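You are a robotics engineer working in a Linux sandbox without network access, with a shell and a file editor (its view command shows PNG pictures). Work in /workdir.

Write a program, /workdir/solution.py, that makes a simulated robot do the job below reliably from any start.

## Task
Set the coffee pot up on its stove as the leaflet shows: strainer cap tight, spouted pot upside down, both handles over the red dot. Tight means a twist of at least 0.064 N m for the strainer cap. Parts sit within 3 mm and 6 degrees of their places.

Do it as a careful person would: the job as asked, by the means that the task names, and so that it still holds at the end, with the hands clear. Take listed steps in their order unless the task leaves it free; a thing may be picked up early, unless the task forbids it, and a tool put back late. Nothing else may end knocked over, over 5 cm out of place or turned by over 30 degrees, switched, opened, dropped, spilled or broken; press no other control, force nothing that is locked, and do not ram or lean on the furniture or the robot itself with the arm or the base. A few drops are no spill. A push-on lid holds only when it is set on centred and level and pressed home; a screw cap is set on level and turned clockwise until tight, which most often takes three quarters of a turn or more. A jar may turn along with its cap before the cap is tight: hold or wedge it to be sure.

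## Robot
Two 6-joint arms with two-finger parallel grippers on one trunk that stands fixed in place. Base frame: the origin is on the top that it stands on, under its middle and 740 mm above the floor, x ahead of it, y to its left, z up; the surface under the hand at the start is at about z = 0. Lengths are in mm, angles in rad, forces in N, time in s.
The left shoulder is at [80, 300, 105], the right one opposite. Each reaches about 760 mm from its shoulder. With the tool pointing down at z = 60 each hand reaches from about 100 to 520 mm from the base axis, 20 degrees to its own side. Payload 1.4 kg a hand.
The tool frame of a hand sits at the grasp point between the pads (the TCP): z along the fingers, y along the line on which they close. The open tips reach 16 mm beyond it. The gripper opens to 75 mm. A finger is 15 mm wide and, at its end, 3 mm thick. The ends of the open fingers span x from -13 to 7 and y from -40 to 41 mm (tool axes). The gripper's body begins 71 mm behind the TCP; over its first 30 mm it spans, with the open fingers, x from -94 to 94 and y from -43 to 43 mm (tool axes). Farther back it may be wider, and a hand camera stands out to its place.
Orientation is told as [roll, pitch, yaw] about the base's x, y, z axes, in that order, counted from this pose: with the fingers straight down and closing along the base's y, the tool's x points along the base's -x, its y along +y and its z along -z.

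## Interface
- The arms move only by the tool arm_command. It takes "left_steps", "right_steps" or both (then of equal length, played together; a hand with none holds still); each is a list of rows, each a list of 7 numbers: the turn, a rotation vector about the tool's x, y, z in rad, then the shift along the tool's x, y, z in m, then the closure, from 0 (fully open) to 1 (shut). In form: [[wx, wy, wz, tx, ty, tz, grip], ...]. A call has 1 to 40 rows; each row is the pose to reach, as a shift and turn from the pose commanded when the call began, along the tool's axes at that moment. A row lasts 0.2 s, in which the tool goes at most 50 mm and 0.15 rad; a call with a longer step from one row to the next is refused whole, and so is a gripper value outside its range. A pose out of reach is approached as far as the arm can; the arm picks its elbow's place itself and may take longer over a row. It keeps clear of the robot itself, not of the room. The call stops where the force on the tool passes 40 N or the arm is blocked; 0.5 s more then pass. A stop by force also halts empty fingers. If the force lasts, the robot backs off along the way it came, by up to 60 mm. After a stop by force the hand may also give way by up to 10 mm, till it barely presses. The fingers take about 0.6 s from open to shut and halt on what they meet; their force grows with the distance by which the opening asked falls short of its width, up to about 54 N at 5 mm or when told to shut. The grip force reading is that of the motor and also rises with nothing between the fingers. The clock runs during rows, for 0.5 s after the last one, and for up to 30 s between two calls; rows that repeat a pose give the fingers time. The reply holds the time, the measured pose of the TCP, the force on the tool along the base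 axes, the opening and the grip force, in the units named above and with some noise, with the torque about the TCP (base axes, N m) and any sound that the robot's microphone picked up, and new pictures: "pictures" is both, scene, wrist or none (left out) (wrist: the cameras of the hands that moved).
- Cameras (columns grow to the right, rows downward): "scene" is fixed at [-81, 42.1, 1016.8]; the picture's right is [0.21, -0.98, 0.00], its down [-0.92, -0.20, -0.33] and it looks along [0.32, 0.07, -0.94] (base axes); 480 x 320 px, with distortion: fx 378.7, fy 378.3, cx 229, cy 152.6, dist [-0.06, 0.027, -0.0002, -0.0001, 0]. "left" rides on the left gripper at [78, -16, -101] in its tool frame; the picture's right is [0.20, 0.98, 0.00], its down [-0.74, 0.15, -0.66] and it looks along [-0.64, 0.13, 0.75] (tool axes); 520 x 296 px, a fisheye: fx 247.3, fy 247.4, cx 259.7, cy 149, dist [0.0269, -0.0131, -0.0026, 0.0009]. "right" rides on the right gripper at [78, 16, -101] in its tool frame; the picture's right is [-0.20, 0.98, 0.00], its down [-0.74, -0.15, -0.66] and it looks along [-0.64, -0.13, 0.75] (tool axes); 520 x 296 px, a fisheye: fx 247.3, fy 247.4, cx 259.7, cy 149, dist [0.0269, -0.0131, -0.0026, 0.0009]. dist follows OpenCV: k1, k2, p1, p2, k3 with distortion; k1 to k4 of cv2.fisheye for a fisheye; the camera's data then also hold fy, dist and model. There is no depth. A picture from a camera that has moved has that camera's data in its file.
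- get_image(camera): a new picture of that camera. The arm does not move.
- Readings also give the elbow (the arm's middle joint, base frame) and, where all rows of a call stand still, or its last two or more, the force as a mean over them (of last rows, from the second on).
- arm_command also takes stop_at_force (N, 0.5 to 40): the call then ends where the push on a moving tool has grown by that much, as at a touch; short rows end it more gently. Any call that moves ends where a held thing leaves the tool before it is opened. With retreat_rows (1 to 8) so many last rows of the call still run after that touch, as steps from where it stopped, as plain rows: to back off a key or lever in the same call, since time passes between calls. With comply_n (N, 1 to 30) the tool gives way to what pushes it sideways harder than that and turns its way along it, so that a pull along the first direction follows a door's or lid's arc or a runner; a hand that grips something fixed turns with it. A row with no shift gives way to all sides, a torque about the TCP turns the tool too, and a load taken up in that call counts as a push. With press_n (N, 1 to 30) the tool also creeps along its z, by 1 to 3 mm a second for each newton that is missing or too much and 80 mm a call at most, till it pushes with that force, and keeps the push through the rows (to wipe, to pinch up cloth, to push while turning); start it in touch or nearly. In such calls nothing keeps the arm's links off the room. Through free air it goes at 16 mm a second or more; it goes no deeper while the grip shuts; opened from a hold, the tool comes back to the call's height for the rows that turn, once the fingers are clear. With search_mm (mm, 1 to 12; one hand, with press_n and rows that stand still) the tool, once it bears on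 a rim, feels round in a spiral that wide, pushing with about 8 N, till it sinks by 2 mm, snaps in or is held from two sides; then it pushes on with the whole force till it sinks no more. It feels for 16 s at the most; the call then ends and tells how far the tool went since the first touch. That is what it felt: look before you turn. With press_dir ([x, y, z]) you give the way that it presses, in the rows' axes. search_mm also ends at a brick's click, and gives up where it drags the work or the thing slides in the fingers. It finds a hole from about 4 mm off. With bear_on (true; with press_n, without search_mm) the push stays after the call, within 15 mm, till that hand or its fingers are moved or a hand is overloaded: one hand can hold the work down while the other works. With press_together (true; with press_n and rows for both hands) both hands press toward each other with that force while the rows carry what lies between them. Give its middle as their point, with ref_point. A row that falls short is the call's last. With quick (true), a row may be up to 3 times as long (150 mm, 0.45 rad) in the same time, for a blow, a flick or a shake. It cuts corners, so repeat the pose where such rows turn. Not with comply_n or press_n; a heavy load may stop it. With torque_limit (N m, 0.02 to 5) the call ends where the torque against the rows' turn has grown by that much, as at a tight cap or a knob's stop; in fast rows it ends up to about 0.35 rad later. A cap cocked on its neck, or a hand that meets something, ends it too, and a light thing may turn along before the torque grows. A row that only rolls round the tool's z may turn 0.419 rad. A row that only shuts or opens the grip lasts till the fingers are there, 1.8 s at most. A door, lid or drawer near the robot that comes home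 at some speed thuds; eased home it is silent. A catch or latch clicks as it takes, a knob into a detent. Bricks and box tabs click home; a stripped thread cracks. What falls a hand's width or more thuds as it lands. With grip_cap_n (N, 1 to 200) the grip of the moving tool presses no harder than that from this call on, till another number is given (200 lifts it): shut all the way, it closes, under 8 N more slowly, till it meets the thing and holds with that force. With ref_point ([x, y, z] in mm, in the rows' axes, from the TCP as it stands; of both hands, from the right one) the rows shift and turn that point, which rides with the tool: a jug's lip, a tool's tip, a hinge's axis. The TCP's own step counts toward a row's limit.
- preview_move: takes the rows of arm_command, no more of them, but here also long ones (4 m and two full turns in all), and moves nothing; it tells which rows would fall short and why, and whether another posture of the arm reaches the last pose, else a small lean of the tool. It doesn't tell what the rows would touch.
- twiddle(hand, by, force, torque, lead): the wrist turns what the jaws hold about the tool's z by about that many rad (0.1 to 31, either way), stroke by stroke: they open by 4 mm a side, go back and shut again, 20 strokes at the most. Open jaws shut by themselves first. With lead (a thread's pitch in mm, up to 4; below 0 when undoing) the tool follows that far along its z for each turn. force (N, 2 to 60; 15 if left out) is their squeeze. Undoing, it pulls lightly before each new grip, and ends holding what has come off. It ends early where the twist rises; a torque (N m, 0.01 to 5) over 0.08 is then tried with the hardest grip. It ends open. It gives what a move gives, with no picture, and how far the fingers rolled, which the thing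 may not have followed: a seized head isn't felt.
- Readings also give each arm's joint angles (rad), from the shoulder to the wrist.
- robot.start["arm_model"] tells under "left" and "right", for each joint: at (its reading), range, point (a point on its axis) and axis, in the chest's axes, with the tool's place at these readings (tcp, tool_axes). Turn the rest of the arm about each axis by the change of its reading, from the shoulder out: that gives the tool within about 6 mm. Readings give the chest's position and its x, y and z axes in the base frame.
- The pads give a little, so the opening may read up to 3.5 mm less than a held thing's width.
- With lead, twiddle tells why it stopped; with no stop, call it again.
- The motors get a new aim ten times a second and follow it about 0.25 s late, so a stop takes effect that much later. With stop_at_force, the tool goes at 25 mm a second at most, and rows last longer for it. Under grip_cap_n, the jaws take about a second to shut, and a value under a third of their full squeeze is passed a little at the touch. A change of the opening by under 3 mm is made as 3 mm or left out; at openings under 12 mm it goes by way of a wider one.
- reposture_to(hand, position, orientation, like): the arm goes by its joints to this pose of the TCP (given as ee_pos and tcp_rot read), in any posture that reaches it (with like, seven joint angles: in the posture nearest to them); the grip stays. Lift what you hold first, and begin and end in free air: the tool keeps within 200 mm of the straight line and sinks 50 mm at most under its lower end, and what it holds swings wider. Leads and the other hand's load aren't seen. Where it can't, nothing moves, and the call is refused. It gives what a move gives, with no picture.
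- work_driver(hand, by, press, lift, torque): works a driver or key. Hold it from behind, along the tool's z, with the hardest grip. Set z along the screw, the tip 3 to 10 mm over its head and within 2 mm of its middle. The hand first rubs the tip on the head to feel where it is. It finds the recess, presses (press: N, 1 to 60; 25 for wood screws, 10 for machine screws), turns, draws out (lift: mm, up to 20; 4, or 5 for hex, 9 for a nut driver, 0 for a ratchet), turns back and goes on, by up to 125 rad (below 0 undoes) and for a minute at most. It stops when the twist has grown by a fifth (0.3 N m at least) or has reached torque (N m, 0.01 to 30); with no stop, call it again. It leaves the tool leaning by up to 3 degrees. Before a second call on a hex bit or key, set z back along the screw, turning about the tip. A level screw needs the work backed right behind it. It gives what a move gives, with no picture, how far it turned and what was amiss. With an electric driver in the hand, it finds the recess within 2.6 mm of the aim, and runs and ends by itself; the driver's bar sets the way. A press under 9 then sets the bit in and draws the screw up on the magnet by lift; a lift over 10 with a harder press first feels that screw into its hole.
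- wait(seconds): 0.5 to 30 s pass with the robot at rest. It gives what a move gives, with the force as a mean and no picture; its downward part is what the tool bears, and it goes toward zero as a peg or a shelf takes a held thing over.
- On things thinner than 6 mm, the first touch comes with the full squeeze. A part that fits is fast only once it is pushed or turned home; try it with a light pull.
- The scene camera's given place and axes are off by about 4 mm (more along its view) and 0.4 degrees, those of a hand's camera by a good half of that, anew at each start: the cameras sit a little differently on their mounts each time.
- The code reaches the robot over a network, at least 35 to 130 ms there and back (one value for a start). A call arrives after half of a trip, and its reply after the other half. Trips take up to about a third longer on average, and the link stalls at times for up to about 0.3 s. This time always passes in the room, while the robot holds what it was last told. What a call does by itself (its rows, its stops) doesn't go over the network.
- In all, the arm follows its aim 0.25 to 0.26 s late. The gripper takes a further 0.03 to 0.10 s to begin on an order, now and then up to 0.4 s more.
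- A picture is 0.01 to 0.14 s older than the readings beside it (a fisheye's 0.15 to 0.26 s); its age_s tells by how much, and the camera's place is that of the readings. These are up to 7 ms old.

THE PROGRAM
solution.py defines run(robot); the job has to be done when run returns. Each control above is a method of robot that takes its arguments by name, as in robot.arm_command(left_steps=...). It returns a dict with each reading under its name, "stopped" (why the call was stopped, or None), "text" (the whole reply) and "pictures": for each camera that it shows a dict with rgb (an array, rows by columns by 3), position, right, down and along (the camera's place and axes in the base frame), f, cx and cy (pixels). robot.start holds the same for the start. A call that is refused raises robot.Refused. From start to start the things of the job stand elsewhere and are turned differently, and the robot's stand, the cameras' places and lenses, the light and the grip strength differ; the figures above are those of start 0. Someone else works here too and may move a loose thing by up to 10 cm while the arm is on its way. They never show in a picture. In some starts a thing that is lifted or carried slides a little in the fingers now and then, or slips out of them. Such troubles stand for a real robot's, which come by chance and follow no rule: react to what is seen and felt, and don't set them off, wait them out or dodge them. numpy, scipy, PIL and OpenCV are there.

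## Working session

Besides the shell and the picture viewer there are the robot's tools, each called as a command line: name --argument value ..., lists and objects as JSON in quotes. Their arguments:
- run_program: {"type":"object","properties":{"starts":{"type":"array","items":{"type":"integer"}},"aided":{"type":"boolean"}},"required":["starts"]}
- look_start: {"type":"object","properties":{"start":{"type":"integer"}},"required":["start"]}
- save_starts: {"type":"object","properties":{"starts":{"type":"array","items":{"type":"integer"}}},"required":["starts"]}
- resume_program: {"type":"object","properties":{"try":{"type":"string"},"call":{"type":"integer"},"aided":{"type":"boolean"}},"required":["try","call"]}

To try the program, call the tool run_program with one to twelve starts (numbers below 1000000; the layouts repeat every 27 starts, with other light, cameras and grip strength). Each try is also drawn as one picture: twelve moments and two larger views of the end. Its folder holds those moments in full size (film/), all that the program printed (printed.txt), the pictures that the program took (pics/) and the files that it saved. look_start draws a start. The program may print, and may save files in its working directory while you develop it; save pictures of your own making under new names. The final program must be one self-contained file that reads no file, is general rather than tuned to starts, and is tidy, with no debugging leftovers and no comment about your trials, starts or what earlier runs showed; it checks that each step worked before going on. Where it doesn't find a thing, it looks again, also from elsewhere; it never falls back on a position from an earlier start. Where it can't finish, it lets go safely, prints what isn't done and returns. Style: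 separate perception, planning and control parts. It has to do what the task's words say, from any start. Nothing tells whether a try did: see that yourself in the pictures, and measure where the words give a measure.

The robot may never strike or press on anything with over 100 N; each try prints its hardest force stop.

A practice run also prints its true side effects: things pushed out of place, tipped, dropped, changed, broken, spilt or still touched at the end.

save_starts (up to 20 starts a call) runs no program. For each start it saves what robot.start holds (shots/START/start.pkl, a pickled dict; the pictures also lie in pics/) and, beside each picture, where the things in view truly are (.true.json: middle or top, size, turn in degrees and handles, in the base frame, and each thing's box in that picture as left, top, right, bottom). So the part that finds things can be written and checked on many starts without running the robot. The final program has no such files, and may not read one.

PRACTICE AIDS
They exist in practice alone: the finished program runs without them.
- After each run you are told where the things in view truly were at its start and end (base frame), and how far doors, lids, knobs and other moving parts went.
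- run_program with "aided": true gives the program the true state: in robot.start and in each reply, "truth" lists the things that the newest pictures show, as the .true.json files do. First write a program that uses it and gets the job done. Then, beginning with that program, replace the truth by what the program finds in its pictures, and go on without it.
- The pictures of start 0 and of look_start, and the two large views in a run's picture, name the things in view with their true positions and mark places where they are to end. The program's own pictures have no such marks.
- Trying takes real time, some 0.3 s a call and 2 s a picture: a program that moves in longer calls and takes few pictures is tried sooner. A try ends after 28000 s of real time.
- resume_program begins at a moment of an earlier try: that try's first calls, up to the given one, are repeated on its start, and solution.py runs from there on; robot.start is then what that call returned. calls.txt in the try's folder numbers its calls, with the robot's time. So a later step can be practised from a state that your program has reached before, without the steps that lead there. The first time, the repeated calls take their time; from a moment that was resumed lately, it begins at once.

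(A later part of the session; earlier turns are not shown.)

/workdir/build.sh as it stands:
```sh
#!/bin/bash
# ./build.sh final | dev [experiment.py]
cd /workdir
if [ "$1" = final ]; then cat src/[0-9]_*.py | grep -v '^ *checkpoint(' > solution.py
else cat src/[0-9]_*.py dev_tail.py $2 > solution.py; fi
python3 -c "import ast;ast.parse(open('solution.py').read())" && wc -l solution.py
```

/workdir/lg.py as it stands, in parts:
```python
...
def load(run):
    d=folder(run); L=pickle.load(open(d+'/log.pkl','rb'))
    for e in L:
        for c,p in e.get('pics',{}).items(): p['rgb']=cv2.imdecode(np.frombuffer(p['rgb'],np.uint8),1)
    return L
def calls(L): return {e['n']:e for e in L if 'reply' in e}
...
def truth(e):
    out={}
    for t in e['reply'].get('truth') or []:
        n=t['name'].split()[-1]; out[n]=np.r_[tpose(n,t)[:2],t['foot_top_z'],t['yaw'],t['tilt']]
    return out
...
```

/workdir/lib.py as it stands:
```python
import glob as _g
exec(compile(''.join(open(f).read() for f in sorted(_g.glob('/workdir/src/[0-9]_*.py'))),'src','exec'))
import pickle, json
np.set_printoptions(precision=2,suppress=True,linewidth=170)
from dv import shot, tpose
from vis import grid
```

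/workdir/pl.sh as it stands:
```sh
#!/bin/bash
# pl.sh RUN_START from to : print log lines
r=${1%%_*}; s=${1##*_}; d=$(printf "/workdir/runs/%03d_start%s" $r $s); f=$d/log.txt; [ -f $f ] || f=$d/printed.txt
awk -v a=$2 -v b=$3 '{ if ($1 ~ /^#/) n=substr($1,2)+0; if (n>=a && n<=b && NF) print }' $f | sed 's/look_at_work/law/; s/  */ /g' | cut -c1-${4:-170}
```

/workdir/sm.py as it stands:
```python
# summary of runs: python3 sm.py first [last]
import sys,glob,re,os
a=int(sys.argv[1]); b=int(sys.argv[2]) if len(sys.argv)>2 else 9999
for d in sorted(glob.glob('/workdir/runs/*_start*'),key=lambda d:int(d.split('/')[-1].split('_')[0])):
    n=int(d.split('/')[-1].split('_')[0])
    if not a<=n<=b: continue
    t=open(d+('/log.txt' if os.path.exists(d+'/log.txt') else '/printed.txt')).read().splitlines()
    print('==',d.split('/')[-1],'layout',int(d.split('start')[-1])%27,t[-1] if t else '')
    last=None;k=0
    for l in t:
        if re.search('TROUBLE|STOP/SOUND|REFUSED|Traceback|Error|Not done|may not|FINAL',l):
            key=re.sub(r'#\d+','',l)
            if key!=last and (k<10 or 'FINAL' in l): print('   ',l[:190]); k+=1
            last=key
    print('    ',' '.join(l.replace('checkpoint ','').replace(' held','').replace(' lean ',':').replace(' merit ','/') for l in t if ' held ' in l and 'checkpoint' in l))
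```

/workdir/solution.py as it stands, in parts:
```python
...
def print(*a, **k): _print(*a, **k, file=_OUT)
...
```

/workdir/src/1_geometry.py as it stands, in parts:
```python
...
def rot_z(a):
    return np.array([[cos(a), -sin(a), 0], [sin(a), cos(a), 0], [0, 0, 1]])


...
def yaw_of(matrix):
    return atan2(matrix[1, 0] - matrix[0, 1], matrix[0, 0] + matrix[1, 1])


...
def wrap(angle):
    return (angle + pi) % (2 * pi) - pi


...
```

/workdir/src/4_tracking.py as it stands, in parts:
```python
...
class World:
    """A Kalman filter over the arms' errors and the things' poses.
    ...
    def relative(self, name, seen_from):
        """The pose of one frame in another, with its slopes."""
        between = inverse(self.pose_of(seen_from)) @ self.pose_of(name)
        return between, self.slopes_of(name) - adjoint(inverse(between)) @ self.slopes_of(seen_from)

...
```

```bash
cd /workdir && ./build.sh dev && rm -rf src_040 && cp -r src src_040
```

```text
2830 solution.py
```

run_program --starts '[48,58,59,60,61,62,63,64,65,66,67,68]' --aided true

```text
start 48: the program ran to its end; ended at 622 s after 238 calls; force stops 0; side effects: none; picture: runs/040_start48/film.png
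truly, at the start (base frame, mm): spirit stove middle [174.0, 70.0, 34.0], turned 7.0 degrees; brass burner middle [308.0, 139.0, 12.0], turned 14.0 degrees; water boiler middle [420.0, 357.0, 30.0], turned -6.0 degrees; coffee basket middle [307.0, 222.0, 34.0], turned -133.0 degrees; spouted pot middle [365.0, -109.0, 30.0], turned 96.0 degrees; strainer cap middle [155.0, 299.0, 6.0], turned 63.0 degrees; leaflet middle [580.0, 65.0, 133.0], turned -98.0 degrees
truly, at the end (base frame, mm): spirit stove middle [174.0, 70.0, 34.0], turned 7.0 degrees; brass burner middle [153.0, 68.0, 28.0], turned 1.0 degrees; water boiler middle [182.0, 72.0, 86.0], turned 5.0 degrees; coffee basket middle [152.0, 70.0, 100.0], turned 135.0 degrees; spouted pot middle [166.0, 71.0, 149.0], turned 7.0 degrees
END [] 0 troubles

start 58: the program ran to its end; ended at 588 s after 222 calls; force stops 0; side effects: none; picture: runs/040_start58/film.png
truly, at the start (base frame, mm): spirit stove middle [101.0, -118.0, 34.0], turned 176.0 degrees; brass burner middle [319.0, -102.0, 12.0], turned -10.0 degrees; water boiler middle [272.0, 188.0, 30.0], turned -138.0 degrees; coffee basket middle [501.0, 218.0, 34.0], turned 147.0 degrees; spouted pot middle [340.0, -229.0, 30.0], turned 65.0 degrees; strainer cap middle [305.0, 307.0, 6.0], turned -69.0 degrees; leaflet middle [531.0, -104.0, 133.0], turned -89.0 degrees
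truly, at the end (base frame, mm): spirit stove middle [101.0, -118.0, 34.0], turned 176.0 degrees; brass burner middle [122.0, -120.0, 28.0], turned -15.0 degrees; water boiler middle [92.0, -118.0, 86.0], turned 174.0 degrees; coffee basket middle [122.0, -122.0, 100.0], turned 52.0 degrees; spouted pot middle [107.0, -121.0, 149.0], turned 176.0 degrees; leaflet middle [531.0, -104.0, 133.0], turned -89.0 degrees
END [] 0 troubles

start 59: the program ran to its end; ended at 603 s after 229 calls; force stops 0; side effects: none; picture: runs/040_start59/film.png
truly, at the start (base frame, mm): spirit stove middle [194.0, 89.0, 34.0], turned -9.0 degrees; brass burner middle [384.0, 0.0, 12.0], turned 99.0 degrees; water boiler middle [281.0, 234.0, 30.0], turned -68.0 degrees; coffee basket middle [339.0, 73.0, 34.0], turned -171.0 degrees; spouted pot middle [372.0, -147.0, 30.0], turned 119.0 degrees; strainer cap middle [231.0, 357.0, 6.0], turned -48.0 degrees; leaflet middle [574.0, 61.0, 133.0], turned -98.0 degrees
truly, at the end (base frame, mm): spirit stove middle [194.0, 89.0, 34.0], turned -9.0 degrees; brass burner middle [173.0, 93.0, 28.0], turned 69.0 degrees; water boiler middle [203.0, 88.0, 86.0], turned -11.0 degrees; coffee basket middle [172.0, 94.0, 100.0], turned 96.0 degrees; spouted pot middle [187.0, 91.0, 149.0], turned -9.0 degrees
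END [] 0 troubles

start 60: the program ran to its end; ended at 629 s after 240 calls; force stops 0; side effects: none; picture: runs/040_start60/film.png
truly, at the start (base frame, mm): spirit stove middle [297.0, -1.0, 34.0], turned 4.0 degrees; brass burner middle [408.0, 98.0, 12.0], turned -101.0 degrees; water boiler middle [212.0, 214.0, 30.0], turned -153.0 degrees; coffee basket middle [234.0, 458.0, 34.0], turned 75.0 degrees; spouted pot middle [233.0, -237.0, 30.0], turned -99.0 degrees; strainer cap middle [445.0, 399.0, 6.0], turned -71.0 degrees; leaflet middle [621.0, 114.0, 133.0], turned -80.0 degrees
truly, at the end (base frame, mm): spirit stove middle [297.0, -1.0, 34.0], turned 4.0 degrees; brass burner middle [275.0, -3.0, 28.0], turned -17.0 degrees; water boiler middle [305.0, -1.0, 86.0], turned 4.0 degrees; coffee basket middle [275.0, -3.0, 100.0], turned 9.0 degrees; spouted pot middle [289.0, -2.0, 149.0], turned 4.0 degrees; strainer cap middle [275.0, -3.0, 130.0], turned -148.0 degrees
END [] 1 troubles

start 61: the program ran to its end; ended at 576 s after 216 calls; force stops 0; side effects: none; picture: runs/040_start61/film.png
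truly, at the start (base frame, mm): spirit stove middle [161.0, -1.0, 34.0], turned 145.0 degrees; brass burner middle [447.0, -306.0, 12.0], turned 169.0 degrees; water boiler middle [380.0, 316.0, 30.0], turned 169.0 degrees; coffee basket middle [133.0, 174.0, 34.0], turned 4.0 degrees; spouted pot middle [288.0, -233.0, 30.0], turned 130.0 degrees; strainer cap middle [218.0, 179.0, 6.0], turned -104.0 degrees; leaflet middle [522.0, 24.0, 133.0], turned -98.0 degrees
truly, at the end (base frame, mm): spirit stove middle [161.0, -1.0, 34.0], turned 145.0 degrees; brass burner middle [179.0, -13.0, 28.0], turned -46.0 degrees; water boiler middle [156.0, 6.0, 86.0], turned 142.0 degrees; coffee basket middle [179.0, -11.0, 100.0], turned -21.0 degrees; spouted pot middle [167.0, -3.0, 149.0], turned 144.0 degrees; strainer cap middle [179.0, -11.0, 130.0], turned 158.0 degrees
END [] 0 troubles

start 62: the program ran to its end; ended at 916 s after 266 calls; force stops 0; side effects: none; picture: runs/040_start62/film.png
truly, at the start (base frame, mm): spirit stove middle [226.0, 20.0, 34.0], turned 89.0 degrees; brass burner middle [138.0, 192.0, 12.0], turned -25.0 degrees; water boiler middle [361.0, -37.0, 30.0], turned 59.0 degrees; coffee basket middle [37.0, -115.0, 34.0], turned -170.0 degrees; spouted pot middle [244.0, 251.0, 30.0], turned -114.0 degrees; strainer cap middle [76.0, 99.0, 6.0], turned -5.0 degrees
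truly, at the end (base frame, mm): spirit stove middle [226.0, 20.0, 34.0], turned 89.0 degrees; brass burner middle [153.0, 155.0, 22.0], turned -73.0 degrees; water boiler middle [339.0, 29.0, 30.0], turned 65.0 degrees; coffee basket middle [37.0, -115.0, 34.0], turned -170.0 degrees; spouted pot middle [244.0, 251.0, 30.0], turned -114.0 degrees; strainer cap middle [76.0, 99.0, 6.0], turned -5.0 degrees
END ['the burner in its ring'] 9 troubles

start 63: the program ran to its end; ended at 627 s after 249 calls; force stops 0; side effects: none; picture: runs/040_start63/film.png
truly, at the start (base frame, mm): spirit stove middle [143.0, -84.0, 34.0], turned -72.0 degrees; brass burner middle [396.0, -275.0, 12.0], turned -75.0 degrees; water boiler middle [163.0, 190.0, 30.0], turned -72.0 degrees; coffee basket middle [362.0, -53.0, 34.0], turned -172.0 degrees; spouted pot middle [487.0, -420.0, 30.0], turned -171.0 degrees; strainer cap middle [398.0, 202.0, 6.0], turned 11.0 degrees; leaflet middle [585.0, -95.0, 133.0], turned -97.0 degrees
truly, at the end (base frame, mm): spirit stove middle [143.0, -84.0, 34.0], turned -72.0 degrees; brass burner middle [136.0, -63.0, 28.0], turned -57.0 degrees; water boiler middle [146.0, -92.0, 86.0], turned -72.0 degrees; coffee basket middle [136.0, -63.0, 100.0], turned -114.0 degrees; spouted pot middle [140.0, -77.0, 149.0], turned -72.0 degrees; strainer cap middle [136.0, -63.0, 130.0], turned -82.0 degrees
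END [] 0 troubles

start 64: the program ran to its end; ended at 595 s after 235 calls; force stops 0; side effects: none; picture: runs/040_start64/film.png
truly, at the start (base frame, mm): spirit stove middle [315.0, -429.0, 34.0], turned -23.0 degrees; brass burner middle [537.0, -215.0, 12.0], turned -165.0 degrees; water boiler middle [148.0, 42.0, 30.0], turned 132.0 degrees; coffee basket middle [360.0, -67.0, 34.0], turned 119.0 degrees; spouted pot middle [625.0, -410.0, 30.0], turned 23.0 degrees; strainer cap middle [203.0, -215.0, 6.0], turned 176.0 degrees
truly, at the end (base frame, mm): spirit stove middle [315.0, -429.0, 34.0], turned -23.0 degrees; brass burner middle [295.0, -421.0, 28.0], turned 171.0 degrees; water boiler middle [322.0, -431.0, 86.0], turned -23.0 degrees; coffee basket middle [295.0, -420.0, 100.0], turned 84.0 degrees; spouted pot middle [308.0, -427.0, 149.0], turned -24.0 degrees; strainer cap middle [295.0, -420.0, 130.0], turned 137.0 degrees
END [] 0 troubles

start 65: the program ran to its end; ended at 598 s after 229 calls; force stops 0; side effects: none; picture: runs/040_start65/film.png
truly, at the start (base frame, mm): spirit stove middle [179.0, 45.0, 34.0], turned 148.0 degrees; brass burner middle [227.0, -91.0, 12.0], turned -51.0 degrees; water boiler middle [256.0, 218.0, 30.0], turned 90.0 degrees; coffee basket middle [345.0, 398.0, 34.0], turned -175.0 degrees; spouted pot middle [397.0, -134.0, 30.0], turned -7.0 degrees; strainer cap middle [349.0, 98.0, 6.0], turned -3.0 degrees; leaflet middle [601.0, 28.0, 133.0], turned -90.0 degrees
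truly, at the end (base frame, mm): spirit stove middle [179.0, 45.0, 34.0], turned 148.0 degrees; brass burner middle [198.0, 33.0, 28.0], turned -44.0 degrees; water boiler middle [172.0, 50.0, 86.0], turned 147.0 degrees; coffee basket middle [197.0, 34.0, 100.0], turned 109.0 degrees; spouted pot middle [185.0, 43.0, 149.0], turned 146.0 degrees
END [] 0 troubles

start 66: the program ran to its end; ended at 600 s after 231 calls; force stops 0; side effects: none; picture: runs/040_start66/film.png
truly, at the start (base frame, mm): spirit stove middle [163.0, 63.0, 34.0], turned 154.0 degrees; brass burner middle [337.0, -97.0, 12.0], turned -64.0 degrees; water boiler middle [368.0, 142.0, 30.0], turned -55.0 degrees; coffee basket middle [178.0, 202.0, 34.0], turned -18.0 degrees; spouted pot middle [206.0, -178.0, 30.0], turned 90.0 degrees; strainer cap middle [325.0, 323.0, 6.0], turned 2.0 degrees; leaflet middle [609.0, 115.0, 133.0], turned -87.0 degrees
truly, at the end (base frame, mm): spirit stove middle [163.0, 63.0, 34.0], turned 154.0 degrees; brass burner middle [182.0, 54.0, 28.0], turned -90.0 degrees; water boiler middle [155.0, 68.0, 86.0], turned 154.0 degrees; coffee basket middle [182.0, 55.0, 100.0], turned -31.0 degrees; spouted pot middle [169.0, 61.0, 149.0], turned 154.0 degrees
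END [] 1 troubles

start 67: the program ran to its end; ended at 615 s after 233 calls; force stops 0; side effects: none; picture: runs/040_start67/film.png
truly, at the start (base frame, mm): spirit stove middle [311.0, 189.0, 34.0], turned 75.0 degrees; brass burner middle [379.0, 50.0, 12.0], turned -51.0 degrees; water boiler middle [129.0, 467.0, 30.0], turned 166.0 degrees; coffee basket middle [277.0, 350.0, 34.0], turned 89.0 degrees; spouted pot middle [283.0, -92.0, 30.0], turned 47.0 degrees; strainer cap middle [7.0, 172.0, 6.0], turned -43.0 degrees; leaflet middle [573.0, 175.0, 133.0], turned -88.0 degrees
truly, at the end (base frame, mm): spirit stove middle [311.0, 189.0, 34.0], turned 75.0 degrees; brass burner middle [305.0, 168.0, 28.0], turned -158.0 degrees; water boiler middle [313.0, 196.0, 86.0], turned 74.0 degrees; coffee basket middle [304.0, 168.0, 100.0], turned 45.0 degrees; spouted pot middle [308.0, 181.0, 149.0], turned 75.0 degrees; leaflet middle [573.0, 175.0, 133.0], turned -88.0 degrees
END [] 1 troubles

start 68: the program ran to its end; ended at 647 s after 247 calls; force stops 0; side effects: none; picture: runs/040_start68/film.png
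truly, at the start (base frame, mm): spirit stove middle [372.0, -117.0, 34.0], turned -41.0 degrees; brass burner middle [-1.0, -168.0, 12.0], turned -23.0 degrees; water boiler middle [433.0, -540.0, 30.0], turned -83.0 degrees; coffee basket middle [515.0, -369.0, 34.0], turned 145.0 degrees; spouted pot middle [203.0, -362.0, 30.0], turned -87.0 degrees; strainer cap middle [428.0, -334.0, 6.0], turned -31.0 degrees; leaflet middle [-40.0, -495.0, 133.0], turned 134.0 degrees
truly, at the end (base frame, mm): spirit stove middle [372.0, -118.0, 34.0], turned -41.0 degrees; brass burner middle [355.0, -103.0, 28.0], turned 126.0 degrees; water boiler middle [378.0, -122.0, 86.0], turned -41.0 degrees; spouted pot middle [367.0, -112.0, 149.0], turned -41.0 degrees; strainer cap middle [356.0, -102.0, 130.0], turned -44.0 degrees; leaflet middle [-40.0, -495.0, 133.0], turned 134.0 degrees
END [] 3 troubles
```

```bash
cd /workdir && python3 sm.py 40 && ./pl.sh 40_62 0 130 150 | cut -c1-150
```

```text
== 040_start48 layout 21 END []
    FINAL bur 0.7/16/y-0/t0 boi 2.1/56/y-2/t0 bas 2.7/66/y0/t0 cap 2.7/124/y-0/t0 pot 2.1/119/y0/t0 calls 237
     #35 burner left:0.38/34 #55 boiler left:0.12/34 #70 basket left:0.25/31 #93 cap left:-0.30/21 #109 cap left:0.12/33 #222 pot right:0.52/24
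== 040_start60 layout 6 END []
    #51 TROUBLE ('the boiler is not where it was',) __init__<check<reach_for<take<bring<place
    FINAL bur 0.7/16/y-0/t0 boi 0.8/56/y0/t0 bas 0.7/66/y0/t0 cap 0.7/124/y-0/t0 pot 1.1/119/y0/t0 calls 239
     #33 burner right:0.38/34 #62 boiler left:0.00/32 #81 basket left:0.38/29 #102 cap left:0.25/31 #225 pot right:0.25/27
== 040_start68 layout 14 END []
    #27 TROUBLE ('the left arm finds no clear way',) random_way<route<route<travel<reach_for<take
    #73 STOP/SOUND stopped in row 4 (right hand): the held thing left the tool; the commanded pose is now the measured one [] grip<take<bring
    #73 TROUBLE ('the right arm was stopped: stopped in row 4 (right hand): the held thing left the tool; the commanded pose is now the measured one',) play<set_opening<grip<take<bring<place
    FINAL bur 1.2/16/y0/t0 boi 1.6/56/y0/t0 bas 1.9/66/y-0/t0 cap 1.9/124/y-0/t0 pot 1.4/119/y0/t0 calls 246
     #36 burner right:0.38/37 #60 boiler right:0.12/32 #88 basket right:0.25/37 #111 cap right:0.25/32 #233 pot right:0.25/29
== 040_start63 layout 9 END []
    FINAL bur 0.7/16/y0/t0 boi 0.4/56/y0/t0 bas 0.7/66/y-0/t0 cap 0.7/124/y-0/t0 pot 0.9/119/y0/t0 calls 248
     #33 burner right:0.38/34 #55 boiler right:0.52/27 #75 basket right:0.38/30 #96 cap left:0.25/31 #233 pot right:0.38/30
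== 040_start61 layout 7 END []
    FINAL bur 0.5/16/y0/t0 boi 1.3/56/y-3/t0 bas 2.4/66/y-0/t0 cap 2.4/124/y0/t0 pot 1.8/119/y-1/t0 calls 215
     #31 burner right:0.38/34 #52 boiler left:0.12/34 #69 basket right:0.38/30 #91 cap left:0.25/32 #203 pot right:0.25/26
== 040_start65 layout 11 END []
    FINAL bur 1.0/16/y0/t0 boi 0.1/56/y-1/t0 bas 0.5/66/y-0/t0 cap 0.5/124/y0/t0 pot 1.3/119/y-2/t0 calls 228
     #32 burner left:0.38/34 #53 boiler left:0.12/34 #68 basket left:0.25/31 #87 cap left:0.12/33 #211 pot right:0.38/26
== 040_start59 layout 5 END []
    FINAL bur 0.7/16/y0/t0 boi 1.6/56/y-2/t0 bas 1.8/66/y0/t0 cap 1.8/124/y-0/t0 pot 0.9/119/y0/t0 calls 228
     #33 burner right:0.38/34 #53 boiler left:0.12/33 #67 basket left:0.38/30 #86 cap left:0.25/32 #199 pot right:0.12/33 #215 pot left:0.25/29
== 040_start58 layout 4 END []
    FINAL bur 0.7/16/y0/t0 boi 1.7/56/y-2/t0 bas 2.5/66/y-0/t0 cap 2.5/124/y-0/t0 pot 2.7/119/y0/t0 calls 221
     #32 burner right:0.38/34 #55 boiler left:0.25/30 #75 basket left:0.38/28 #95 cap left:0.38/30 #205 pot right:0.38/22
== 040_start67 layout 13 END []
    #92 TROUBLE ('the left arm was stopped: out of reach',) play<follow<_follow<go<reach_for<take
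    FINAL bur 0.5/16/y0/t0 boi 1.3/56/y-1/t0 bas 1.5/66/y-0/t0 cap 1.5/124/y0/t0 pot 1.7/119/y0/t0 calls 232
     #42 burner left:0.38/34 #61 boiler left:0.12/34 #78 basket left:0.38/30 #102 cap left:-0.15/28 #218 pot left:0.52/26
== 040_start62 layout 8 END ['the burner in its ring']
    #42 STOP/SOUND stopped in row 11 (right hand): the held thing left the tool; the commanded pose is now the measured one ['heard: thud'] hover<put_on<bring
    #42 TROUBLE ('the right arm was stopped: stopped in row 11 (right hand): the held thing left the tool; the commanded pose is now the measured one',) play<follow<_follow<travel<hover<put_on
    #76 TROUBLE ('could not find the burner',) complete<work<run<run<run<<module>
    Not done: the burner in its ring; the boiler on the posts; the basket in the boiler; the cap on the basket; the cap tight; the boiler's handle over the dot; the pot on top; the pot's handle 
    FINAL bur 172.5/-7/y-0/t90 boi 100.8/0/y-24/t0 bas 220.1/0/y0/t0 cap 180.2/0/y-0/t0 pot 266.8/0/y157/t0 calls 265
     #41 burner right:0.52/28
== 040_start66 layout 12 END []
    #68 TROUBLE ('the basket has been moved',) watch<check<reach_for<take<bring<place
    FINAL bur 0.5/16/y0/t0 boi 1.3/56/y0/t0 bas 1.5/66/y0/t0 cap 1.5/124/y0/t0 pot 1.1/119/y0/t0 calls 230
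     #34 burner left:0.38/34 #55 boiler left:0.00/31 #75 basket left:0.25/36 #93 cap left:0.12/33 #217 pot left:0.38/30
== 040_start64 layout 10 END []
    FINAL bur 0.5/16/y-0/t0 boi 1.6/56/y0/t0 bas 0.6/66/y0/t0 cap 0.6/124/y0/t0 pot 0.7/119/y-1/t0 calls 234
     #33 burner right:0.38/34 #58 boiler right:0.12/34 #74 basket right:0.38/30 #93 cap right:0.25/32 #220 pot right:0.52/28
#6 sightings r stove | sto 0.80/111/4 
#7 sightings r stove | sto 0.97/141/2 
#9 calibrate l stove | sto 0.96/113/3 sto 0.29/113/8 sto 0.38/71/4 
#10 calibrate l stove | sto 0.88/124/1 
#11 calibrate l stove | sto 1.00/101/2 
#12 sightings l boiler | boi 0.73/88/8 
#13 sightings l boiler | boi 0.72/88/1 
#14 sightings l cap | cap 1.00/64/0 sto 0.95/106/2 
#15 sightings l cap | cap 0.80/64/0 sto 0.99/131/1 boi 0.56/88/1 
#17 calibrate r stove | sto 0.91/127/0 cap 0.84/64/1 
#18 calibrate r stove | sto 0.97/120/2 cap 0.68/47/1 
#19 calibrate r stove | sto 0.90/134/4 boi 0.52/44/2 
#20 sightings r basket | bas 0.89/85/0 bas 0.27/90/11 sto 0.97/99/2 
#21 sightings r basket | bas 0.97/88/0 sto 0.82/115/1 cap 0.84/44/0 
#22 sightings r pot | pot 0.76/83/9 sto 0.97/33/2 
#23 sightings r pot | pot 0.60/85/0 sto 1.00/84/0 cap 0.73/64/1 
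#30 scan_spot l | sto 1.00/66/1 boi 0.54/72/2 bas 0.94/32/2 cap 0.62/64/1 
#31 sightings l burner | bur 1.00/32/1 sto 0.93/46/0 boi 0.70/63/2 cap 1.00/38/1 
#32 sightings l burner | bur 1.00/32/2 sto 0.98/93/0 boi 0.27/41/1 boi 0.27/41/1 cap 0.45/31/2 cap 0.45/31/2 
#32 checkpoint the burner in its ring
#35 watch r burner | bur 1.00/32/2 cap 0.94/64/1 pot 0.99/88/1 
#36 watch r burner | bur 0.97/32/4 cap 0.86/64/0 pot 0.65/88/3 
#37 watch r burner | bur 1.00/32/0 cap 0.73/64/0 pot 0.73/56/0 
#38 watch r burner | bur 1.00/32/7 cap 0.72/64/2 pot 0.54/47/0 
#40 grip r burner | bur 0.90/32/5 cap 0.78/64/5 pot 0.69/49/0 
#41 lift r burner | bur 0.97/32/1 cap 0.92/64/6 pot 0.60/73/2 
#41 checkpoint burner held right lean 0.52 merit 28
#42 STOP/SOUND stopped in row 11 (right hand): the held thing left the tool; the commanded pose is now the measured one ['heard: thud'] hover<put_on<b
#42 TROUBLE ('the right arm was stopped: stopped in row 11 (right hand): the held thing left the tool; the commanded pose is now the measured one',) p
Setback: the right arm was stopped: stopped in row 11 (right hand): the held thing left the tool; the commanded pose is now the measured one
#48 sightings l burner | sto 0.98/128/0 cap 1.00/64/0 pot 0.97/70/10 NOT SEEN {'burner'} 
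#49 sightings l burner | sto 0.99/106/1 cap 0.67/21/1 pot 1.00/35/0 NOT SEEN {'burner'} 
#50 sightings l burner | sto 0.99/69/2 boi 0.08/88/2 boi 0.08/88/2 boi 1.00/88/1 cap 1.00/19/0 pot 1.00/16/0 NOT SEEN {'burner'} 
#52 sightings r burner | sto 0.84/119/2 boi 0.90/87/1 cap 0.85/27/1 pot 0.82/88/1 NOT SEEN {'burner'} 
#53 sightings r burner | sto 0.98/51/0 cap 0.80/64/1 pot 1.00/13/0 NOT SEEN {'burner'} 
#54 sightings r burner | sto 0.97/116/1 boi 1.00/24/0 cap 0.69/29/4 pot 0.89/18/1 NOT SEEN {'burner'} 
#61 scan_spot l | 
#62 scan_spot l | sto 0.86/63/0 boi 1.00/12/0 bas 0.96/52/2 cap 0.52/64/3 pot 0.80/59/1 
#64 scan_spot r | pot 0.70/71/2 
#66 scan_spot l | boi 0.72/53/2 
#67 scan_spot l | 
#68 scan_spot l | boi 1.00/18/0 
#69 scan_spot l | 
#70 scan_spot l | 
#71 scan_spot l | sto 1.00/37/1 boi 1.00/24/0 cap 0.95/64/1 pot 0.86/81/2 
#73 scan_spot r | cap 0.94/18/0 pot 0.90/88/2 
#74 scan_spot r | boi 0.69/58/4 
#76 scan_spot l | 
#76 TROUBLE ('could not find the burner',) complete<work<run<run<run<<module>
Setback: could not find the burner
#86 scan_spot r | sto 0.92/145/5 bas 0.91/86/2 
#88 scan_spot l | sto 1.00/124/0 cap 0.95/44/1 pot 0.96/88/1 
#89 scan_spot l | sto 0.91/141/1 bas 0.77/20/0 cap 0.59/64/0 
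#90 scan_spot l | 
#91 scan_spot l | 
#93 scan_spot r | 
#95 scan_spot l | bas 0.93/60/0 
#97 scan_spot r | sto 0.78/18/2 bas 0.72/88/0 
#98 scan_spot r | sto 0.92/121/1 boi 0.87/88/3 cap 0.77/30/2 
#99 scan_spot r | sto 0.82/126/0 boi 0.95/65/1 bas 0.98/87/1 cap 0.69/36/1 
#100 scan_spot r | 
#101 scan_spot r | 
#101 TROUBLE ('could not find the burner',) complete<work<run<run<run<<module>
Setback: could not find the burner
#110 scan_spot l | 
#112 scan_spot r | 
#114 scan_spot l | 
#116 scan_spot r | 
#117 scan_spot r | 
#119 scan_spot l | bas 0.99/88/1 
#121 scan_spot r | 
#122 scan_spot r | 
#124 scan_spot l | 
#126 scan_spot r | 
#127 scan_spot r | 
#129 scan_spot l | 
#129 TROUBLE ('could not find the burner',) complete<work<run<run<run<<module>
Setback: could not find the burner
```

```bash
cd /workdir && python3 lg.py 40_62 41,48,49,50,52,53,54,62,71 1.0 t | cut -c1-330
```

```text
41 {'stove': [226.0, -1.0, 0.0, 67.0, 89.0, 0.0], 'burner': [138.0, 192.0, 23.0, 47.0, -25.0, 0.0], 'boiler': [326.0, 2.0, 0.0, 60.0, 65.0, 0.0], 'basket': [37.0, -115.0, 0.0, 68.0, -170.0, 0.0], 'pot': [250.0, 264.0, 0.0, 60.0, -114.0, 0.0], 'cap': [76.0, 99.0, 0.0, 13.0, -5.0, 0.0]}
48 {'stove': [226.0, -1.0, 0.0, 67.0, 89.0, 0.0], 'burner': [153.0, 155.0, -7.0, 52.0, -73.0, 90.0], 'boiler': [326.0, 2.0, 0.0, 60.0, 65.0, 0.0], 'basket': [37.0, -115.0, 0.0, 68.0, -170.0, 0.0], 'pot': [250.0, 264.0, 0.0, 60.0, -114.0, 0.0], 'cap': [76.0, 99.0, 0.0, 13.0, -5.0, 0.0]}
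49 {'stove': [226.0, -1.0, 0.0, 67.0, 89.0, 0.0], 'burner': [153.0, 155.0, -7.0, 52.0, -73.0, 90.0], 'boiler': [326.0, 2.0, 0.0, 60.0, 65.0, 0.0], 'basket': [37.0, -115.0, 0.0, 68.0, -170.0, 0.0], 'pot': [250.0, 264.0, 0.0, 60.0, -114.0, 0.0], 'cap': [76.0, 99.0, 0.0, 13.0, -5.0, 0.0]}
50 {'stove': [226.0, -1.0, 0.0, 67.0, 89.0, 0.0], 'burner': [153.0, 155.0, -7.0, 52.0, -73.0, 90.0], 'boiler': [326.0, 2.0, 0.0, 60.0, 65.0, 0.0], 'basket': [37.0, -115.0, 0.0, 68.0, -170.0, 0.0], 'pot': [250.0, 264.0, 0.0, 60.0, -114.0, 0.0], 'cap': [76.0, 99.0, 0.0, 13.0, -5.0, 0.0]}
52 {'stove': [226.0, -1.0, 0.0, 67.0, 89.0, 0.0], 'burner': [153.0, 155.0, -7.0, 52.0, -73.0, 90.0], 'boiler': [326.0, 2.0, 0.0, 60.0, 65.0, 0.0], 'basket': [37.0, -115.0, 0.0, 68.0, -170.0, 0.0], 'pot': [250.0, 264.0, 0.0, 60.0, -114.0, 0.0], 'cap': [76.0, 99.0, 0.0, 13.0, -5.0, 0.0]}
53 {'stove': [226.0, -1.0, 0.0, 67.0, 89.0, 0.0], 'burner': [153.0, 155.0, -7.0, 52.0, -73.0, 90.0], 'boiler': [326.0, 2.0, 0.0, 60.0, 65.0, 0.0], 'basket': [37.0, -115.0, 0.0, 68.0, -170.0, 0.0], 'pot': [250.0, 264.0, 0.0, 60.0, -114.0, 0.0], 'cap': [76.0, 99.0, 0.0, 13.0, -5.0, 0.0]}
54 {'stove': [226.0, -1.0, 0.0, 67.0, 89.0, 0.0], 'burner': [153.0, 155.0, -7.0, 52.0, -73.0, 90.0], 'boiler': [326.0, 2.0, 0.0, 60.0, 65.0, 0.0], 'basket': [37.0, -115.0, 0.0, 68.0, -170.0, 0.0], 'pot': [250.0, 264.0, 0.0, 60.0, -114.0, 0.0], 'cap': [76.0, 99.0, 0.0, 13.0, -5.0, 0.0]}
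62 {'stove': [226.0, -1.0, 0.0, 67.0, 89.0, 0.0], 'burner': [153.0, 155.0, -7.0, 52.0, -73.0, 90.0], 'boiler': [326.0, 2.0, 0.0, 60.0, 65.0, 0.0], 'basket': [37.0, -115.0, 0.0, 68.0, -170.0, 0.0], 'pot': [250.0, 264.0, 0.0, 60.0, -114.0, 0.0], 'cap': [76.0, 99.0, 0.0, 13.0, -5.0, 0.0]}
71 {'stove': [226.0, -1.0, 0.0, 67.0, 89.0, 0.0], 'burner': [153.0, 155.0, -7.0, 52.0, -73.0, 90.0], 'boiler': [326.0, 2.0, 0.0, 60.0, 65.0, 0.0], 'basket': [37.0, -115.0, 0.0, 68.0, -170.0, 0.0], 'pot': [250.0, 264.0, 0.0, 60.0, -114.0, 0.0], 'cap': [76.0, 99.0, 0.0, 13.0, -5.0, 0.0]}
```

View /workdir/v/a.png

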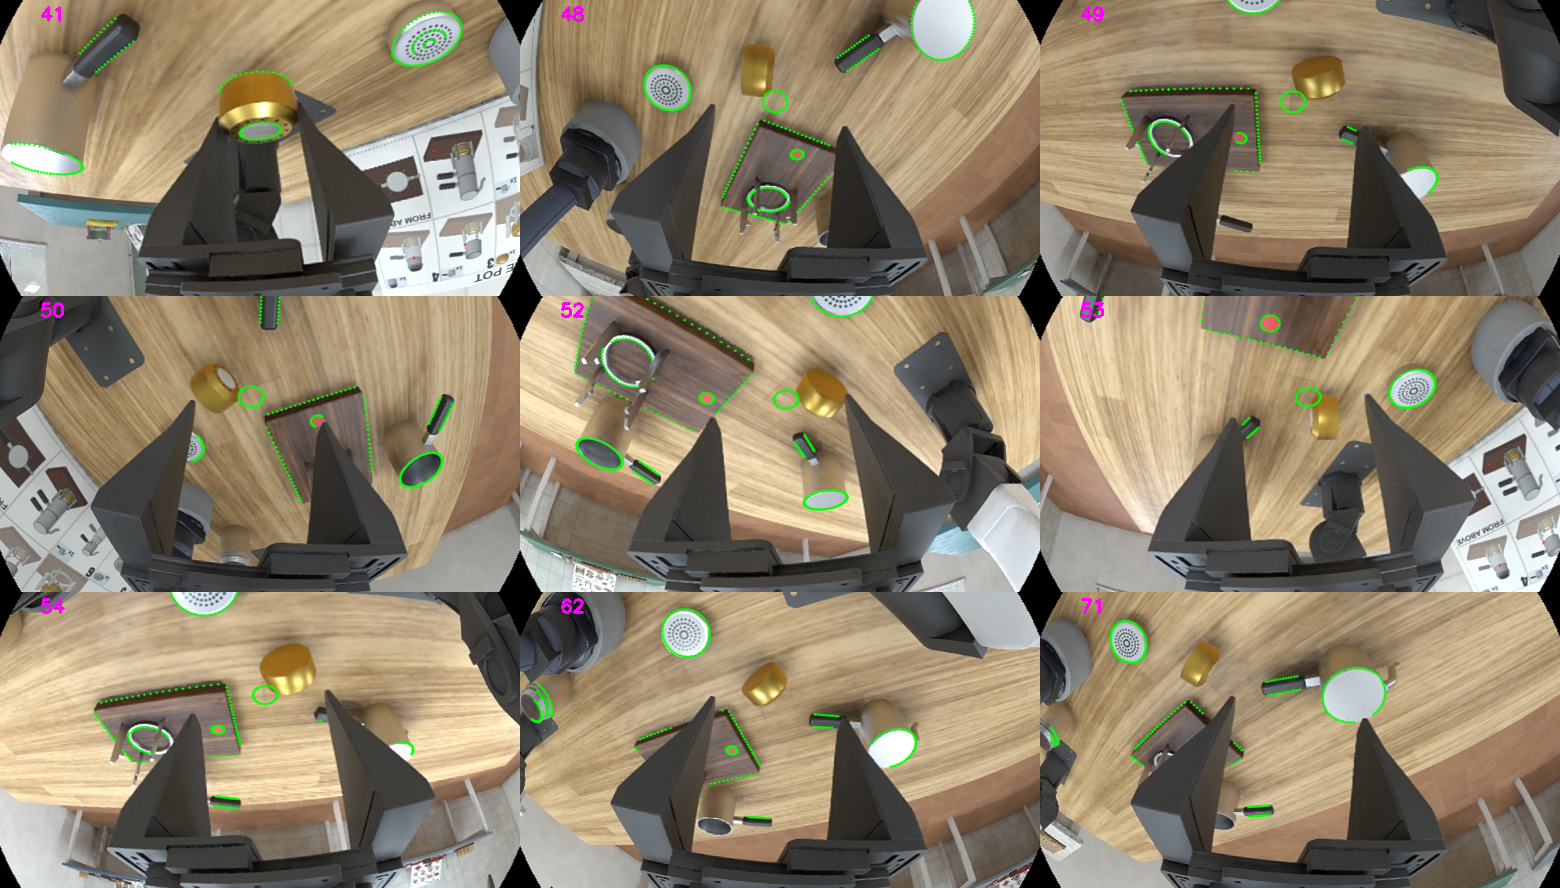

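```bash
cd /workdir && cat > t_drops.py <<'E'
import glob,re,os
from collections import Counter
C=Counter(); H=Counter()
for d in sorted(glob.glob('runs/0[2-9][0-9]_start*')):
    f=d+'/log.txt' if os.path.exists(d+'/log.txt') else d+'/printed.txt'
    if not os.path.exists(f): continue
    src=open(d+'/solution.py').read()
    if 'def experiment' in src: continue
    last=None
    for l in open(f):
        m=re.search(r'(?:grip|lift) [lr] (\w+)',l)
        if m: last=m.group(1)
        m=re.search(r'checkpoint (\w+) held',l)
        if m: H[m.group(1)]+=1
        if 'STOP/SOUND' in l and 'left the tool' in l:
            print(d[5:],l.split()[0],last,'thud' if 'thud' in l else '',l.strip().split()[-1],re.search(r'row (\d+)',l).group(1)); C[last]+=1
        if 'Setback' in l and ('slid' in l or 'no longer in' in l): print(d[5:],l.strip())
print(C,H)
E
python3 t_drops.py
```

```text
021_start1 #26 burner  lift<bring<place 8
026_start5 #60 basket  lift<bring<place 8
026_start5 #210 pot  put_down<bring<place 6
029_start11 #63 basket thud put_on<bring<place 18
031_start19 Setback: the basket has slid in the fingers
031_start22 #212 pot  hover<put_on<bring 6
032_start27 Setback: the basket has slid in the fingers
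032_start28 #62 basket  hover<put_on<bring 6
039_start39 #197 pot  hover<put_on<bring 6
039_start40 #70 boiler  hover<put_on<bring 6
039_start40 Setback: the boiler has slid in the fingers
039_start51 #88 boiler  hover<put_on<bring 6
039_start52 #34 burner  hover<put_on<bring 5
039_start56 #76 boiler  grip<take<bring 4
039_start57 #53 boiler  hover<put_on<bring 6
040_start62 #42 burner thud hover<put_on<bring 11
040_start68 #73 boiler  grip<take<bring 4
Counter({'boiler': 5, 'burner': 3, 'basket': 3, 'pot': 3}) Counter({'pot': 88, 'boiler': 82, 'burner': 78, 'cap': 76, 'basket': 70})
```

```bash
cd /workdir && cat > t_fin.py <<'E'
exec(open('lg.py').read().split("if __name__")[0])
import glob
for run in sys.argv[1:]:
  for d in sorted(glob.glob('runs/%03d_start*'%int(run))):
    try: L=pickle.load(open(d+'/log.pkl','rb'))
    except Exception: continue
    k=[e for e in L if e['call']=='look'][-1]; w=World(); w.__dict__.update({a:dict(b) for a,b in k['after'].items()})
    if w.parent.get('pot')!='basket': continue
    T={}
    for e in L:
        if 'reply' in e: T.update(truth(e))
    R=rot_z(-radians(T['stove'][4]))[:2,:2]; s=d[5:]
    for n in ('boiler','basket','pot'):
        m=w.relative(n,'stove')[0]; s+=' | %s est %5.1f %5.1f true %5.1f %5.1f'%(n[:3],*m[:2,3],*(R@(T[n][:2]-T['stove'][:2])))
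        if n!='basket': s+=' y %4.1f %2.0f'%(np.degrees(yaw_of(m)),np.degrees(wrap(radians(T[n][4]-T['stove'][4]))))
    print(s)
E
python3 t_fin.py 39 40; ./pl.sh 40_68 20 28 130;  ./pl.sh 40_68 66 80 130; ./pl.sh 40_67 86 97 200
```

```text
039_start39 | boi est   1.2  -0.1 true   1.3  -0.8 y -2.0 -2 | bas est   1.3  -0.5 true   1.4   0.2 | pot est   0.4   0.2 true   0.3   0.1 y -0.7  0
039_start40 | boi est  -0.2   0.3 true  -0.3   0.1 y  0.1  0 | bas est  -0.2   0.6 true  -0.6   1.3 | pot est  -0.7   0.6 true  -0.5   1.1 y  0.8  0
039_start48 | boi est  -0.8  -0.5 true  -1.4  -0.4 y  0.9  1 | bas est  -0.8  -0.4 true  -1.7  -0.2 | pot est  -1.5  -1.4 true  -2.3  -0.4 y -2.7 168
039_start49 | boi est  -0.5  -0.4 true  -0.5  -1.1 y  0.6  1 | bas est  -0.5  -0.2 true  -1.0  -0.7 | pot est  -0.5  -0.3 true  -1.2  -0.4 y  0.0  0
039_start50 | boi est   0.9   0.3 true   0.8  -0.4 y -2.4 -3 | bas est   1.1  -0.0 true   1.3   0.1 | pot est   0.8   0.5 true   0.7  -0.2 y -0.6  0
039_start51 | boi est  -1.0  -0.0 true  -2.2  -0.4 y  0.1  0 | bas est  -1.2  -0.2 true  -2.3  -0.2 | pot est  -0.8  -0.3 true  -2.2  -0.4 y  0.4  0
039_start52 | boi est   0.0   0.2 true   0.5  -0.5 y  0.0  0 | bas est  -0.0   0.2 true   0.5   0.1 | pot est   0.1   0.3 true   1.0  -0.7 y  0.1  0
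039_start53 | boi est  -0.5   0.8 true   0.4   0.6 y  0.1  0 | bas est  -0.1   0.4 true  -0.0   0.5 | pot est  -0.1  -0.0 true   0.3  -0.4 y -0.1  0
039_start54 | boi est   1.4   0.6 true  -0.1   0.9 y -2.1  1 | bas est   1.7   0.5 true   0.4   1.3 | pot est   1.6   0.6 true   0.4   1.0 y  0.1  0
039_start55 | boi est  -0.5  -1.8 true   0.4  -0.2 y -1.7 -2 | bas est  -0.6  -1.5 true   0.1  -1.0 | pot est  -1.0  -1.5 true  -0.2  -1.0 y -0.3  0
039_start56 | boi est  -1.4   0.1 true  -0.4  -0.1 y -1.1  0 | bas est  -1.7   0.1 true  -1.3  -0.1 | pot est  -2.0   0.6 true  -1.5   1.0 y -0.3  0
039_start57 | boi est  -1.4  -0.4 true  -1.3   1.0 y -2.6 -3 | bas est  -1.2  -0.3 true  -0.5   0.4 | pot est  -1.5   0.2 true  -0.2   0.6 y -0.1  0
040_start48 | boi est   0.3   1.3 true  -0.3   2.1 y -1.6 -2 | bas est   0.4   1.3 true  -0.3   2.7 | pot est   0.3   1.4 true  -0.8   2.0 y  0.7  0
040_start58 | boi est   0.5   1.1 true   0.5   1.7 y -2.2 -2 | bas est   0.4   1.7 true   0.3   2.5 | pot est   0.8   2.0 true   0.8   2.6 y  0.3  0
040_start59 | boi est   0.7   0.9 true   0.6   1.5 y -1.2 -2 | bas est   0.5   0.8 true  -1.0   1.5 | pot est   0.3   0.5 true  -0.2   0.9 y  0.4  0
040_start60 | boi est  -0.3  -0.6 true  -0.5  -0.6 y -0.6  0 | bas est  -0.3  -0.7 true  -0.6  -0.5 | pot est  -0.4  -0.5 true  -1.1  -0.4 y -0.4  0
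040_start61 | boi est   0.2  -1.5 true  -0.3  -1.3 y -2.2 -3 | bas est   0.5  -1.7 true   1.0  -2.1 | pot est   0.9  -2.0 true   0.9  -1.6 y -0.5 -1
040_start63 | boi est   0.1   0.2 true   0.0   0.4 y -0.1  0 | bas est   0.1  -0.0 true  -0.6  -0.2 | pot est  -0.1  -0.6 true  -0.6  -0.7 y  0.1  0
040_start64 | boi est  -0.1  -0.4 true  -1.3   0.9 y  0.5  0 | bas est  -0.3  -0.5 true  -0.4   0.5 | pot est   0.4  -1.3 true  -0.2  -0.6 y -0.0 -1
040_start65 | boi est   0.7  -0.7 true   0.1  -0.0 y -1.4 -1 | bas est   0.8  -0.6 true   0.4  -0.2 | pot est   1.3  -0.9 true   0.9  -1.0 y -2.0 -2
040_start66 | boi est   0.5  -1.1 true   0.9  -1.0 y  0.1  0 | bas est   0.3  -1.2 true   0.9  -1.1 | pot est   0.4  -0.9 true   0.7  -0.8 y -0.8  0
040_start67 | boi est  -0.8   0.1 true  -1.2   0.4 y -0.4 -1 | bas est  -0.8   0.4 true  -0.6   1.3 | pot est  -1.5   0.1 true  -1.5   0.8 y  0.6  0
040_start68 | boi est  -0.6   0.5 true  -1.3   0.9 y -0.2  0 | bas est  -0.5   0.7 true  -1.1   1.6 | pot est  -0.0   1.4 true  -0.7   1.2 y -1.1  0
#20 sightings r cap | cap 0.94/64/0 sto 0.75/12/1 bas 0.91/90/0 
#21 sightings r cap | cap 0.84/64/1 sto 0.94/109/0 boi 1.00/54/0 bas 0.67/12/0 
#22 sightings r pot | pot 0.96/86/2 sto 0.73/52/3 cap 1.00/26/1 
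#23 sightings r pot | pot 0.99/88/0 boi 1.00/43/0 cap 0.83/64/3 
#25 calibrate l stove | sto 0.96/114/10 cap 0.80/51/1 pot 0.86/64/1 
#26 calibrate l stove | sto 0.98/128/1 cap 0.86/64/0 
#27 calibrate l stove | sto 0.98/144/2 
#27 checkpoint the burner in its ring
#27 TROUBLE ('the left arm finds no clear way',) random_way<route<route<travel<reach_for<take
#28 TROUBLE ('the left arm finds no clear way',) random_way<route<route<travel<reach_for<take
Setback: the left arm finds no clear way
#28 checkpoint the burner in its ring
#68 leave_on_stove r boiler | boi 0.90/88/2 sto 0.90/49/1 cap 0.92/12/0 pot 1.00/43/0 MISS [-0.5 -0.2 0.1] y0.1 t-0.1 true [-0.5 -
#68 checkpoint the basket in the boiler
#69 watch r basket | bas 0.89/88/0 
#70 watch r basket | bas 0.93/87/1 
#71 watch r basket | bas 0.89/87/7 
#72 watch r basket | bas 0.84/86/9 
#73 STOP/SOUND stopped in row 4 (right hand): the held thing left the tool; the commanded pose is now the measured one [] grip<tak
#73 TROUBLE ('the right arm was stopped: stopped in row 4 (right hand): the held thing left the tool; the commanded pose is now th
Setback: the right arm was stopped: stopped in row 4 (right hand): the held thing left the tool; the commanded pose is now the mea
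#76 put_down r basket | bas 0.84/82/5 sto 0.89/56/2 cap 0.94/18/1 
#86 law l basket,boiler | bas 0.81/77/0 boi 0.98/52/0 sto 0.95/59/0 pot 1.00/87/1 MISS [-0.1 0.3 7.9] y-0.0 t0.1 true [0.1 0.8 8. ] y-0 t0
#87 law l basket,boiler | bas 0.81/77/0 boi 0.58/45/11 boi 0.89/45/0 sto 0.94/64/1 pot 1.00/81/0 MISS [-0.3 -0.2 -0.1] y-0.0 t0.2 true [-0.5 -0.9 0. ] y-0 t0
#90 leave_on_stove l basket | bas 0.78/86/3 bas 0.76/86/0 sto 1.00/52/2 boi 0.96/24/1 pot 1.00/88/2 MISS [-0.2 0.1 0.1] y-0.0 t0.1 true [-0.5 -0.9 0. ] y-0 t0
#90 checkpoint the cap on the basket
#91 watch l cap | cap 1.00/64/0 
#92 TROUBLE ('the left arm was stopped: out of reach',) play<follow<_follow<go<reach_for<take
Setback: the left arm was stopped: out of reach
#94 checkpoint the cap on the basket
#95 watch l cap | cap 0.84/64/1 
#96 watch l cap | cap 0.64/64/0 
#97 watch l cap | cap 0.72/64/0 
```

```bash
cd /workdir && python3 - <<'E'
exec(open('lg.py').read().split("if __name__")[0])
for run,rng in (('40_68',range(71,82)),('39_56',range(74,82))):
    L=load(run); c=calls(L)
    for n in rng:
        e=c[n]; r=e['reply']; h='right' if 'right_steps' in e['args'] or e['args'].get('hand')=='right' else 'left'
        print(n,e['call'],e['where'],r.get(h+'_gripper_width'),r.get(h+'_gripper_force'),r.get(h+'_ee_pos'),[round(x[6],2) for x in e['args'].get(h+'_steps',[])][:6],truth(e).get('basket',np.zeros(1)).round())
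L=load('40_67'); print(calls(L)[92]['reply']['text'][:600])
E
python3 lg.py 40_68 72,76,80 1.0
```

```text
71 arm_command reach_for<take<bring 75.0 0.0 [517.6, -370.2, 77.0] [0.0, 0.0, 0.0, 0.0, 0.0, 0.0] [ 515. -369.    0.   68.  145.    0.]
72 arm_command home_in<reach_for<take 75.0 0.0 [516.4, -371.9, 73.7] [0.0, 0.0, 0.0, 0.0, 0.0] [ 515. -369.    0.   68.  145.    0.]
73 arm_command grip<take<bring 54.0 57.1 [516.6, -371.6, 73.4] [0.14, 0.28, 0.28, 0.28] [ 515. -369.    0.   68.  144.    0.]
74 reposture_to rise<free_hands<work 54.0 57.5 [516.6, -371.1, 73.1] [] [ 515. -369.    0.   68.  144.    0.]
75 arm_command rise<free_hands<work 54.0 57.2 [515.8, -371.5, 95.0] [0.28, 0.28, 0.28, 0.28, 0.28, 0.28] [ 514. -369.   22.   90.  144.    0.]
76 arm_command put_down<free_hands<work 54.0 57.2 [321.8, -363.4, 98.2] [0.28, 0.28, 0.28, 0.28, 0.28, 0.28] [ 321. -358.   25.   93.  144.    0.]
77 arm_command put_down<free_hands<work 54.0 56.9 [322.6, -363.5, 90.7] [0.28, 0.28, 0.28, 0.28, 0.28, 0.28] [ 322. -358.   18.   86.  144.    0.]
78 arm_command put_down<free_hands<work 54.0 56.8 [322.3, -363.5, 80.8] [0.28, 0.28, 0.28, 0.28, 0.28, 0.28] [ 322. -358.    7.   76.  144.    0.]
79 arm_command put_down<free_hands<work 54.0 57.4 [323.1, -363.2, 73.0] [0.28, 0.28, 0.28, 0.28, 0.28, 0.28] [ 323. -358.    0.   68.  144.    0.]
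80 arm_command let_go<put_down<free_hands 54.0 57.1 [323.3, -363.1, 73.0] [0.28, 0.28, 0.28, 0.28, 0.28, 0.28] [ 323. -358.    0.   68.  144.    0.]
81 arm_command let_go<put_down<free_hands 75.0 0.1 [323.3, -363.3, 72.8] [0.14, 0.0, 0.0, 0.0] [ 323. -358.    0.   68.  144.    0.]
74 arm_command home_in<reach_for<take 74.5 0.1 [433.0, 242.4, 79.3] [0.0, 0.0, 0.0, 0.0, 0.0] [ 434.  244.    0.   68. -159.    0.]
75 arm_command home_in<reach_for<take 74.5 0.0 [433.9, 241.6, 79.2] [0.0, 0.0, 0.0, 0.0, 0.0] [ 434.  244.    0.   68. -159.    0.]
76 arm_command grip<take<bring 54.0 48.6 [434.3, 241.2, 78.7] [0.14, 0.28, 0.28, 0.28] [ 434.  245.    0.   69. -153.    0.]
77 reposture_to rise<free_hands<work 54.0 48.8 [434.2, 241.4, 78.6] [] [ 434.  245.    0.   69. -153.    0.]
78 arm_command rise<free_hands<work 54.0 49.0 [434.7, 242.3, 95.7] [0.28, 0.28, 0.28, 0.28, 0.28, 0.28] [ 434.  245.   17.   86. -153.    1.]
79 arm_command put_down<free_hands<work 54.0 48.7 [357.3, 234.1, 102.8] [0.28, 0.28, 0.28, 0.28, 0.28, 0.28] [ 357.  240.   24.   94. -153.    1.]
80 arm_command put_down<free_hands<work 54.0 49.1 [354.3, 234.9, 91.8] [0.28, 0.28, 0.28, 0.28, 0.28, 0.28] [ 354.  241.   13.   83. -153.    1.]
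81 arm_command put_down<free_hands<work 54.0 48.8 [355.5, 234.6, 83.5] [0.28, 0.28, 0.28, 0.28, 0.28, 0.28] [ 355.  240.    5.   74. -153.    1.]
time_s: 271.4
left_ee_pos: [29.4, 177.5, 78.0]
left_tcp_rot: [0.005, -0.258, -2.831]
left_wrist_force: [0.1, 0.7, 1.6]
left_wrist_torque: [0.03, -0.03, 0.03]
left_gripper_width: 74.9
left_gripper_force: 0.1
left_joint angles: [1.82, -0.637, 0.0, 2.424, 1.213, 1.356, -0.993]
left_elbow: [94.0, 433.0, 317.0]
left hand out of reach, approached as far as the arm can: row 3 (row 3: the arm would meet the robot's body; short by 17.0 mm and 0.0 rad)
right_ee_pos: [263.4, -406.2, 235.8]
right_tcp_rot: [-0.031, -0.485, -0.45]
right_wrist_force: [-0.1, -0.5, 0.1]
right_wrist_torque: [-0.01, 0.0, -0.03]

72 
76 
80 Traceback (most recent call last):
  File "/workdir/lg.py", line 39, in <module>
    cv2.imwrite('v/a.png',grid([draw(L,n,sc) for n in ns],3 if sc<=1 else 2))
                                ~~~~^^^^^^^^
  File "/workdir/lg.py", line 23, in draw
    c=calls(L)[n]; im=cv2.resize(list(c['pics'].values())[0]['rgb'][...,::-1],None,fx=scale,fy=scale,interpolation=cv2.INTER_CUBIC).copy()
                                      ~^^^^^^^^
KeyError: 'pics'
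```

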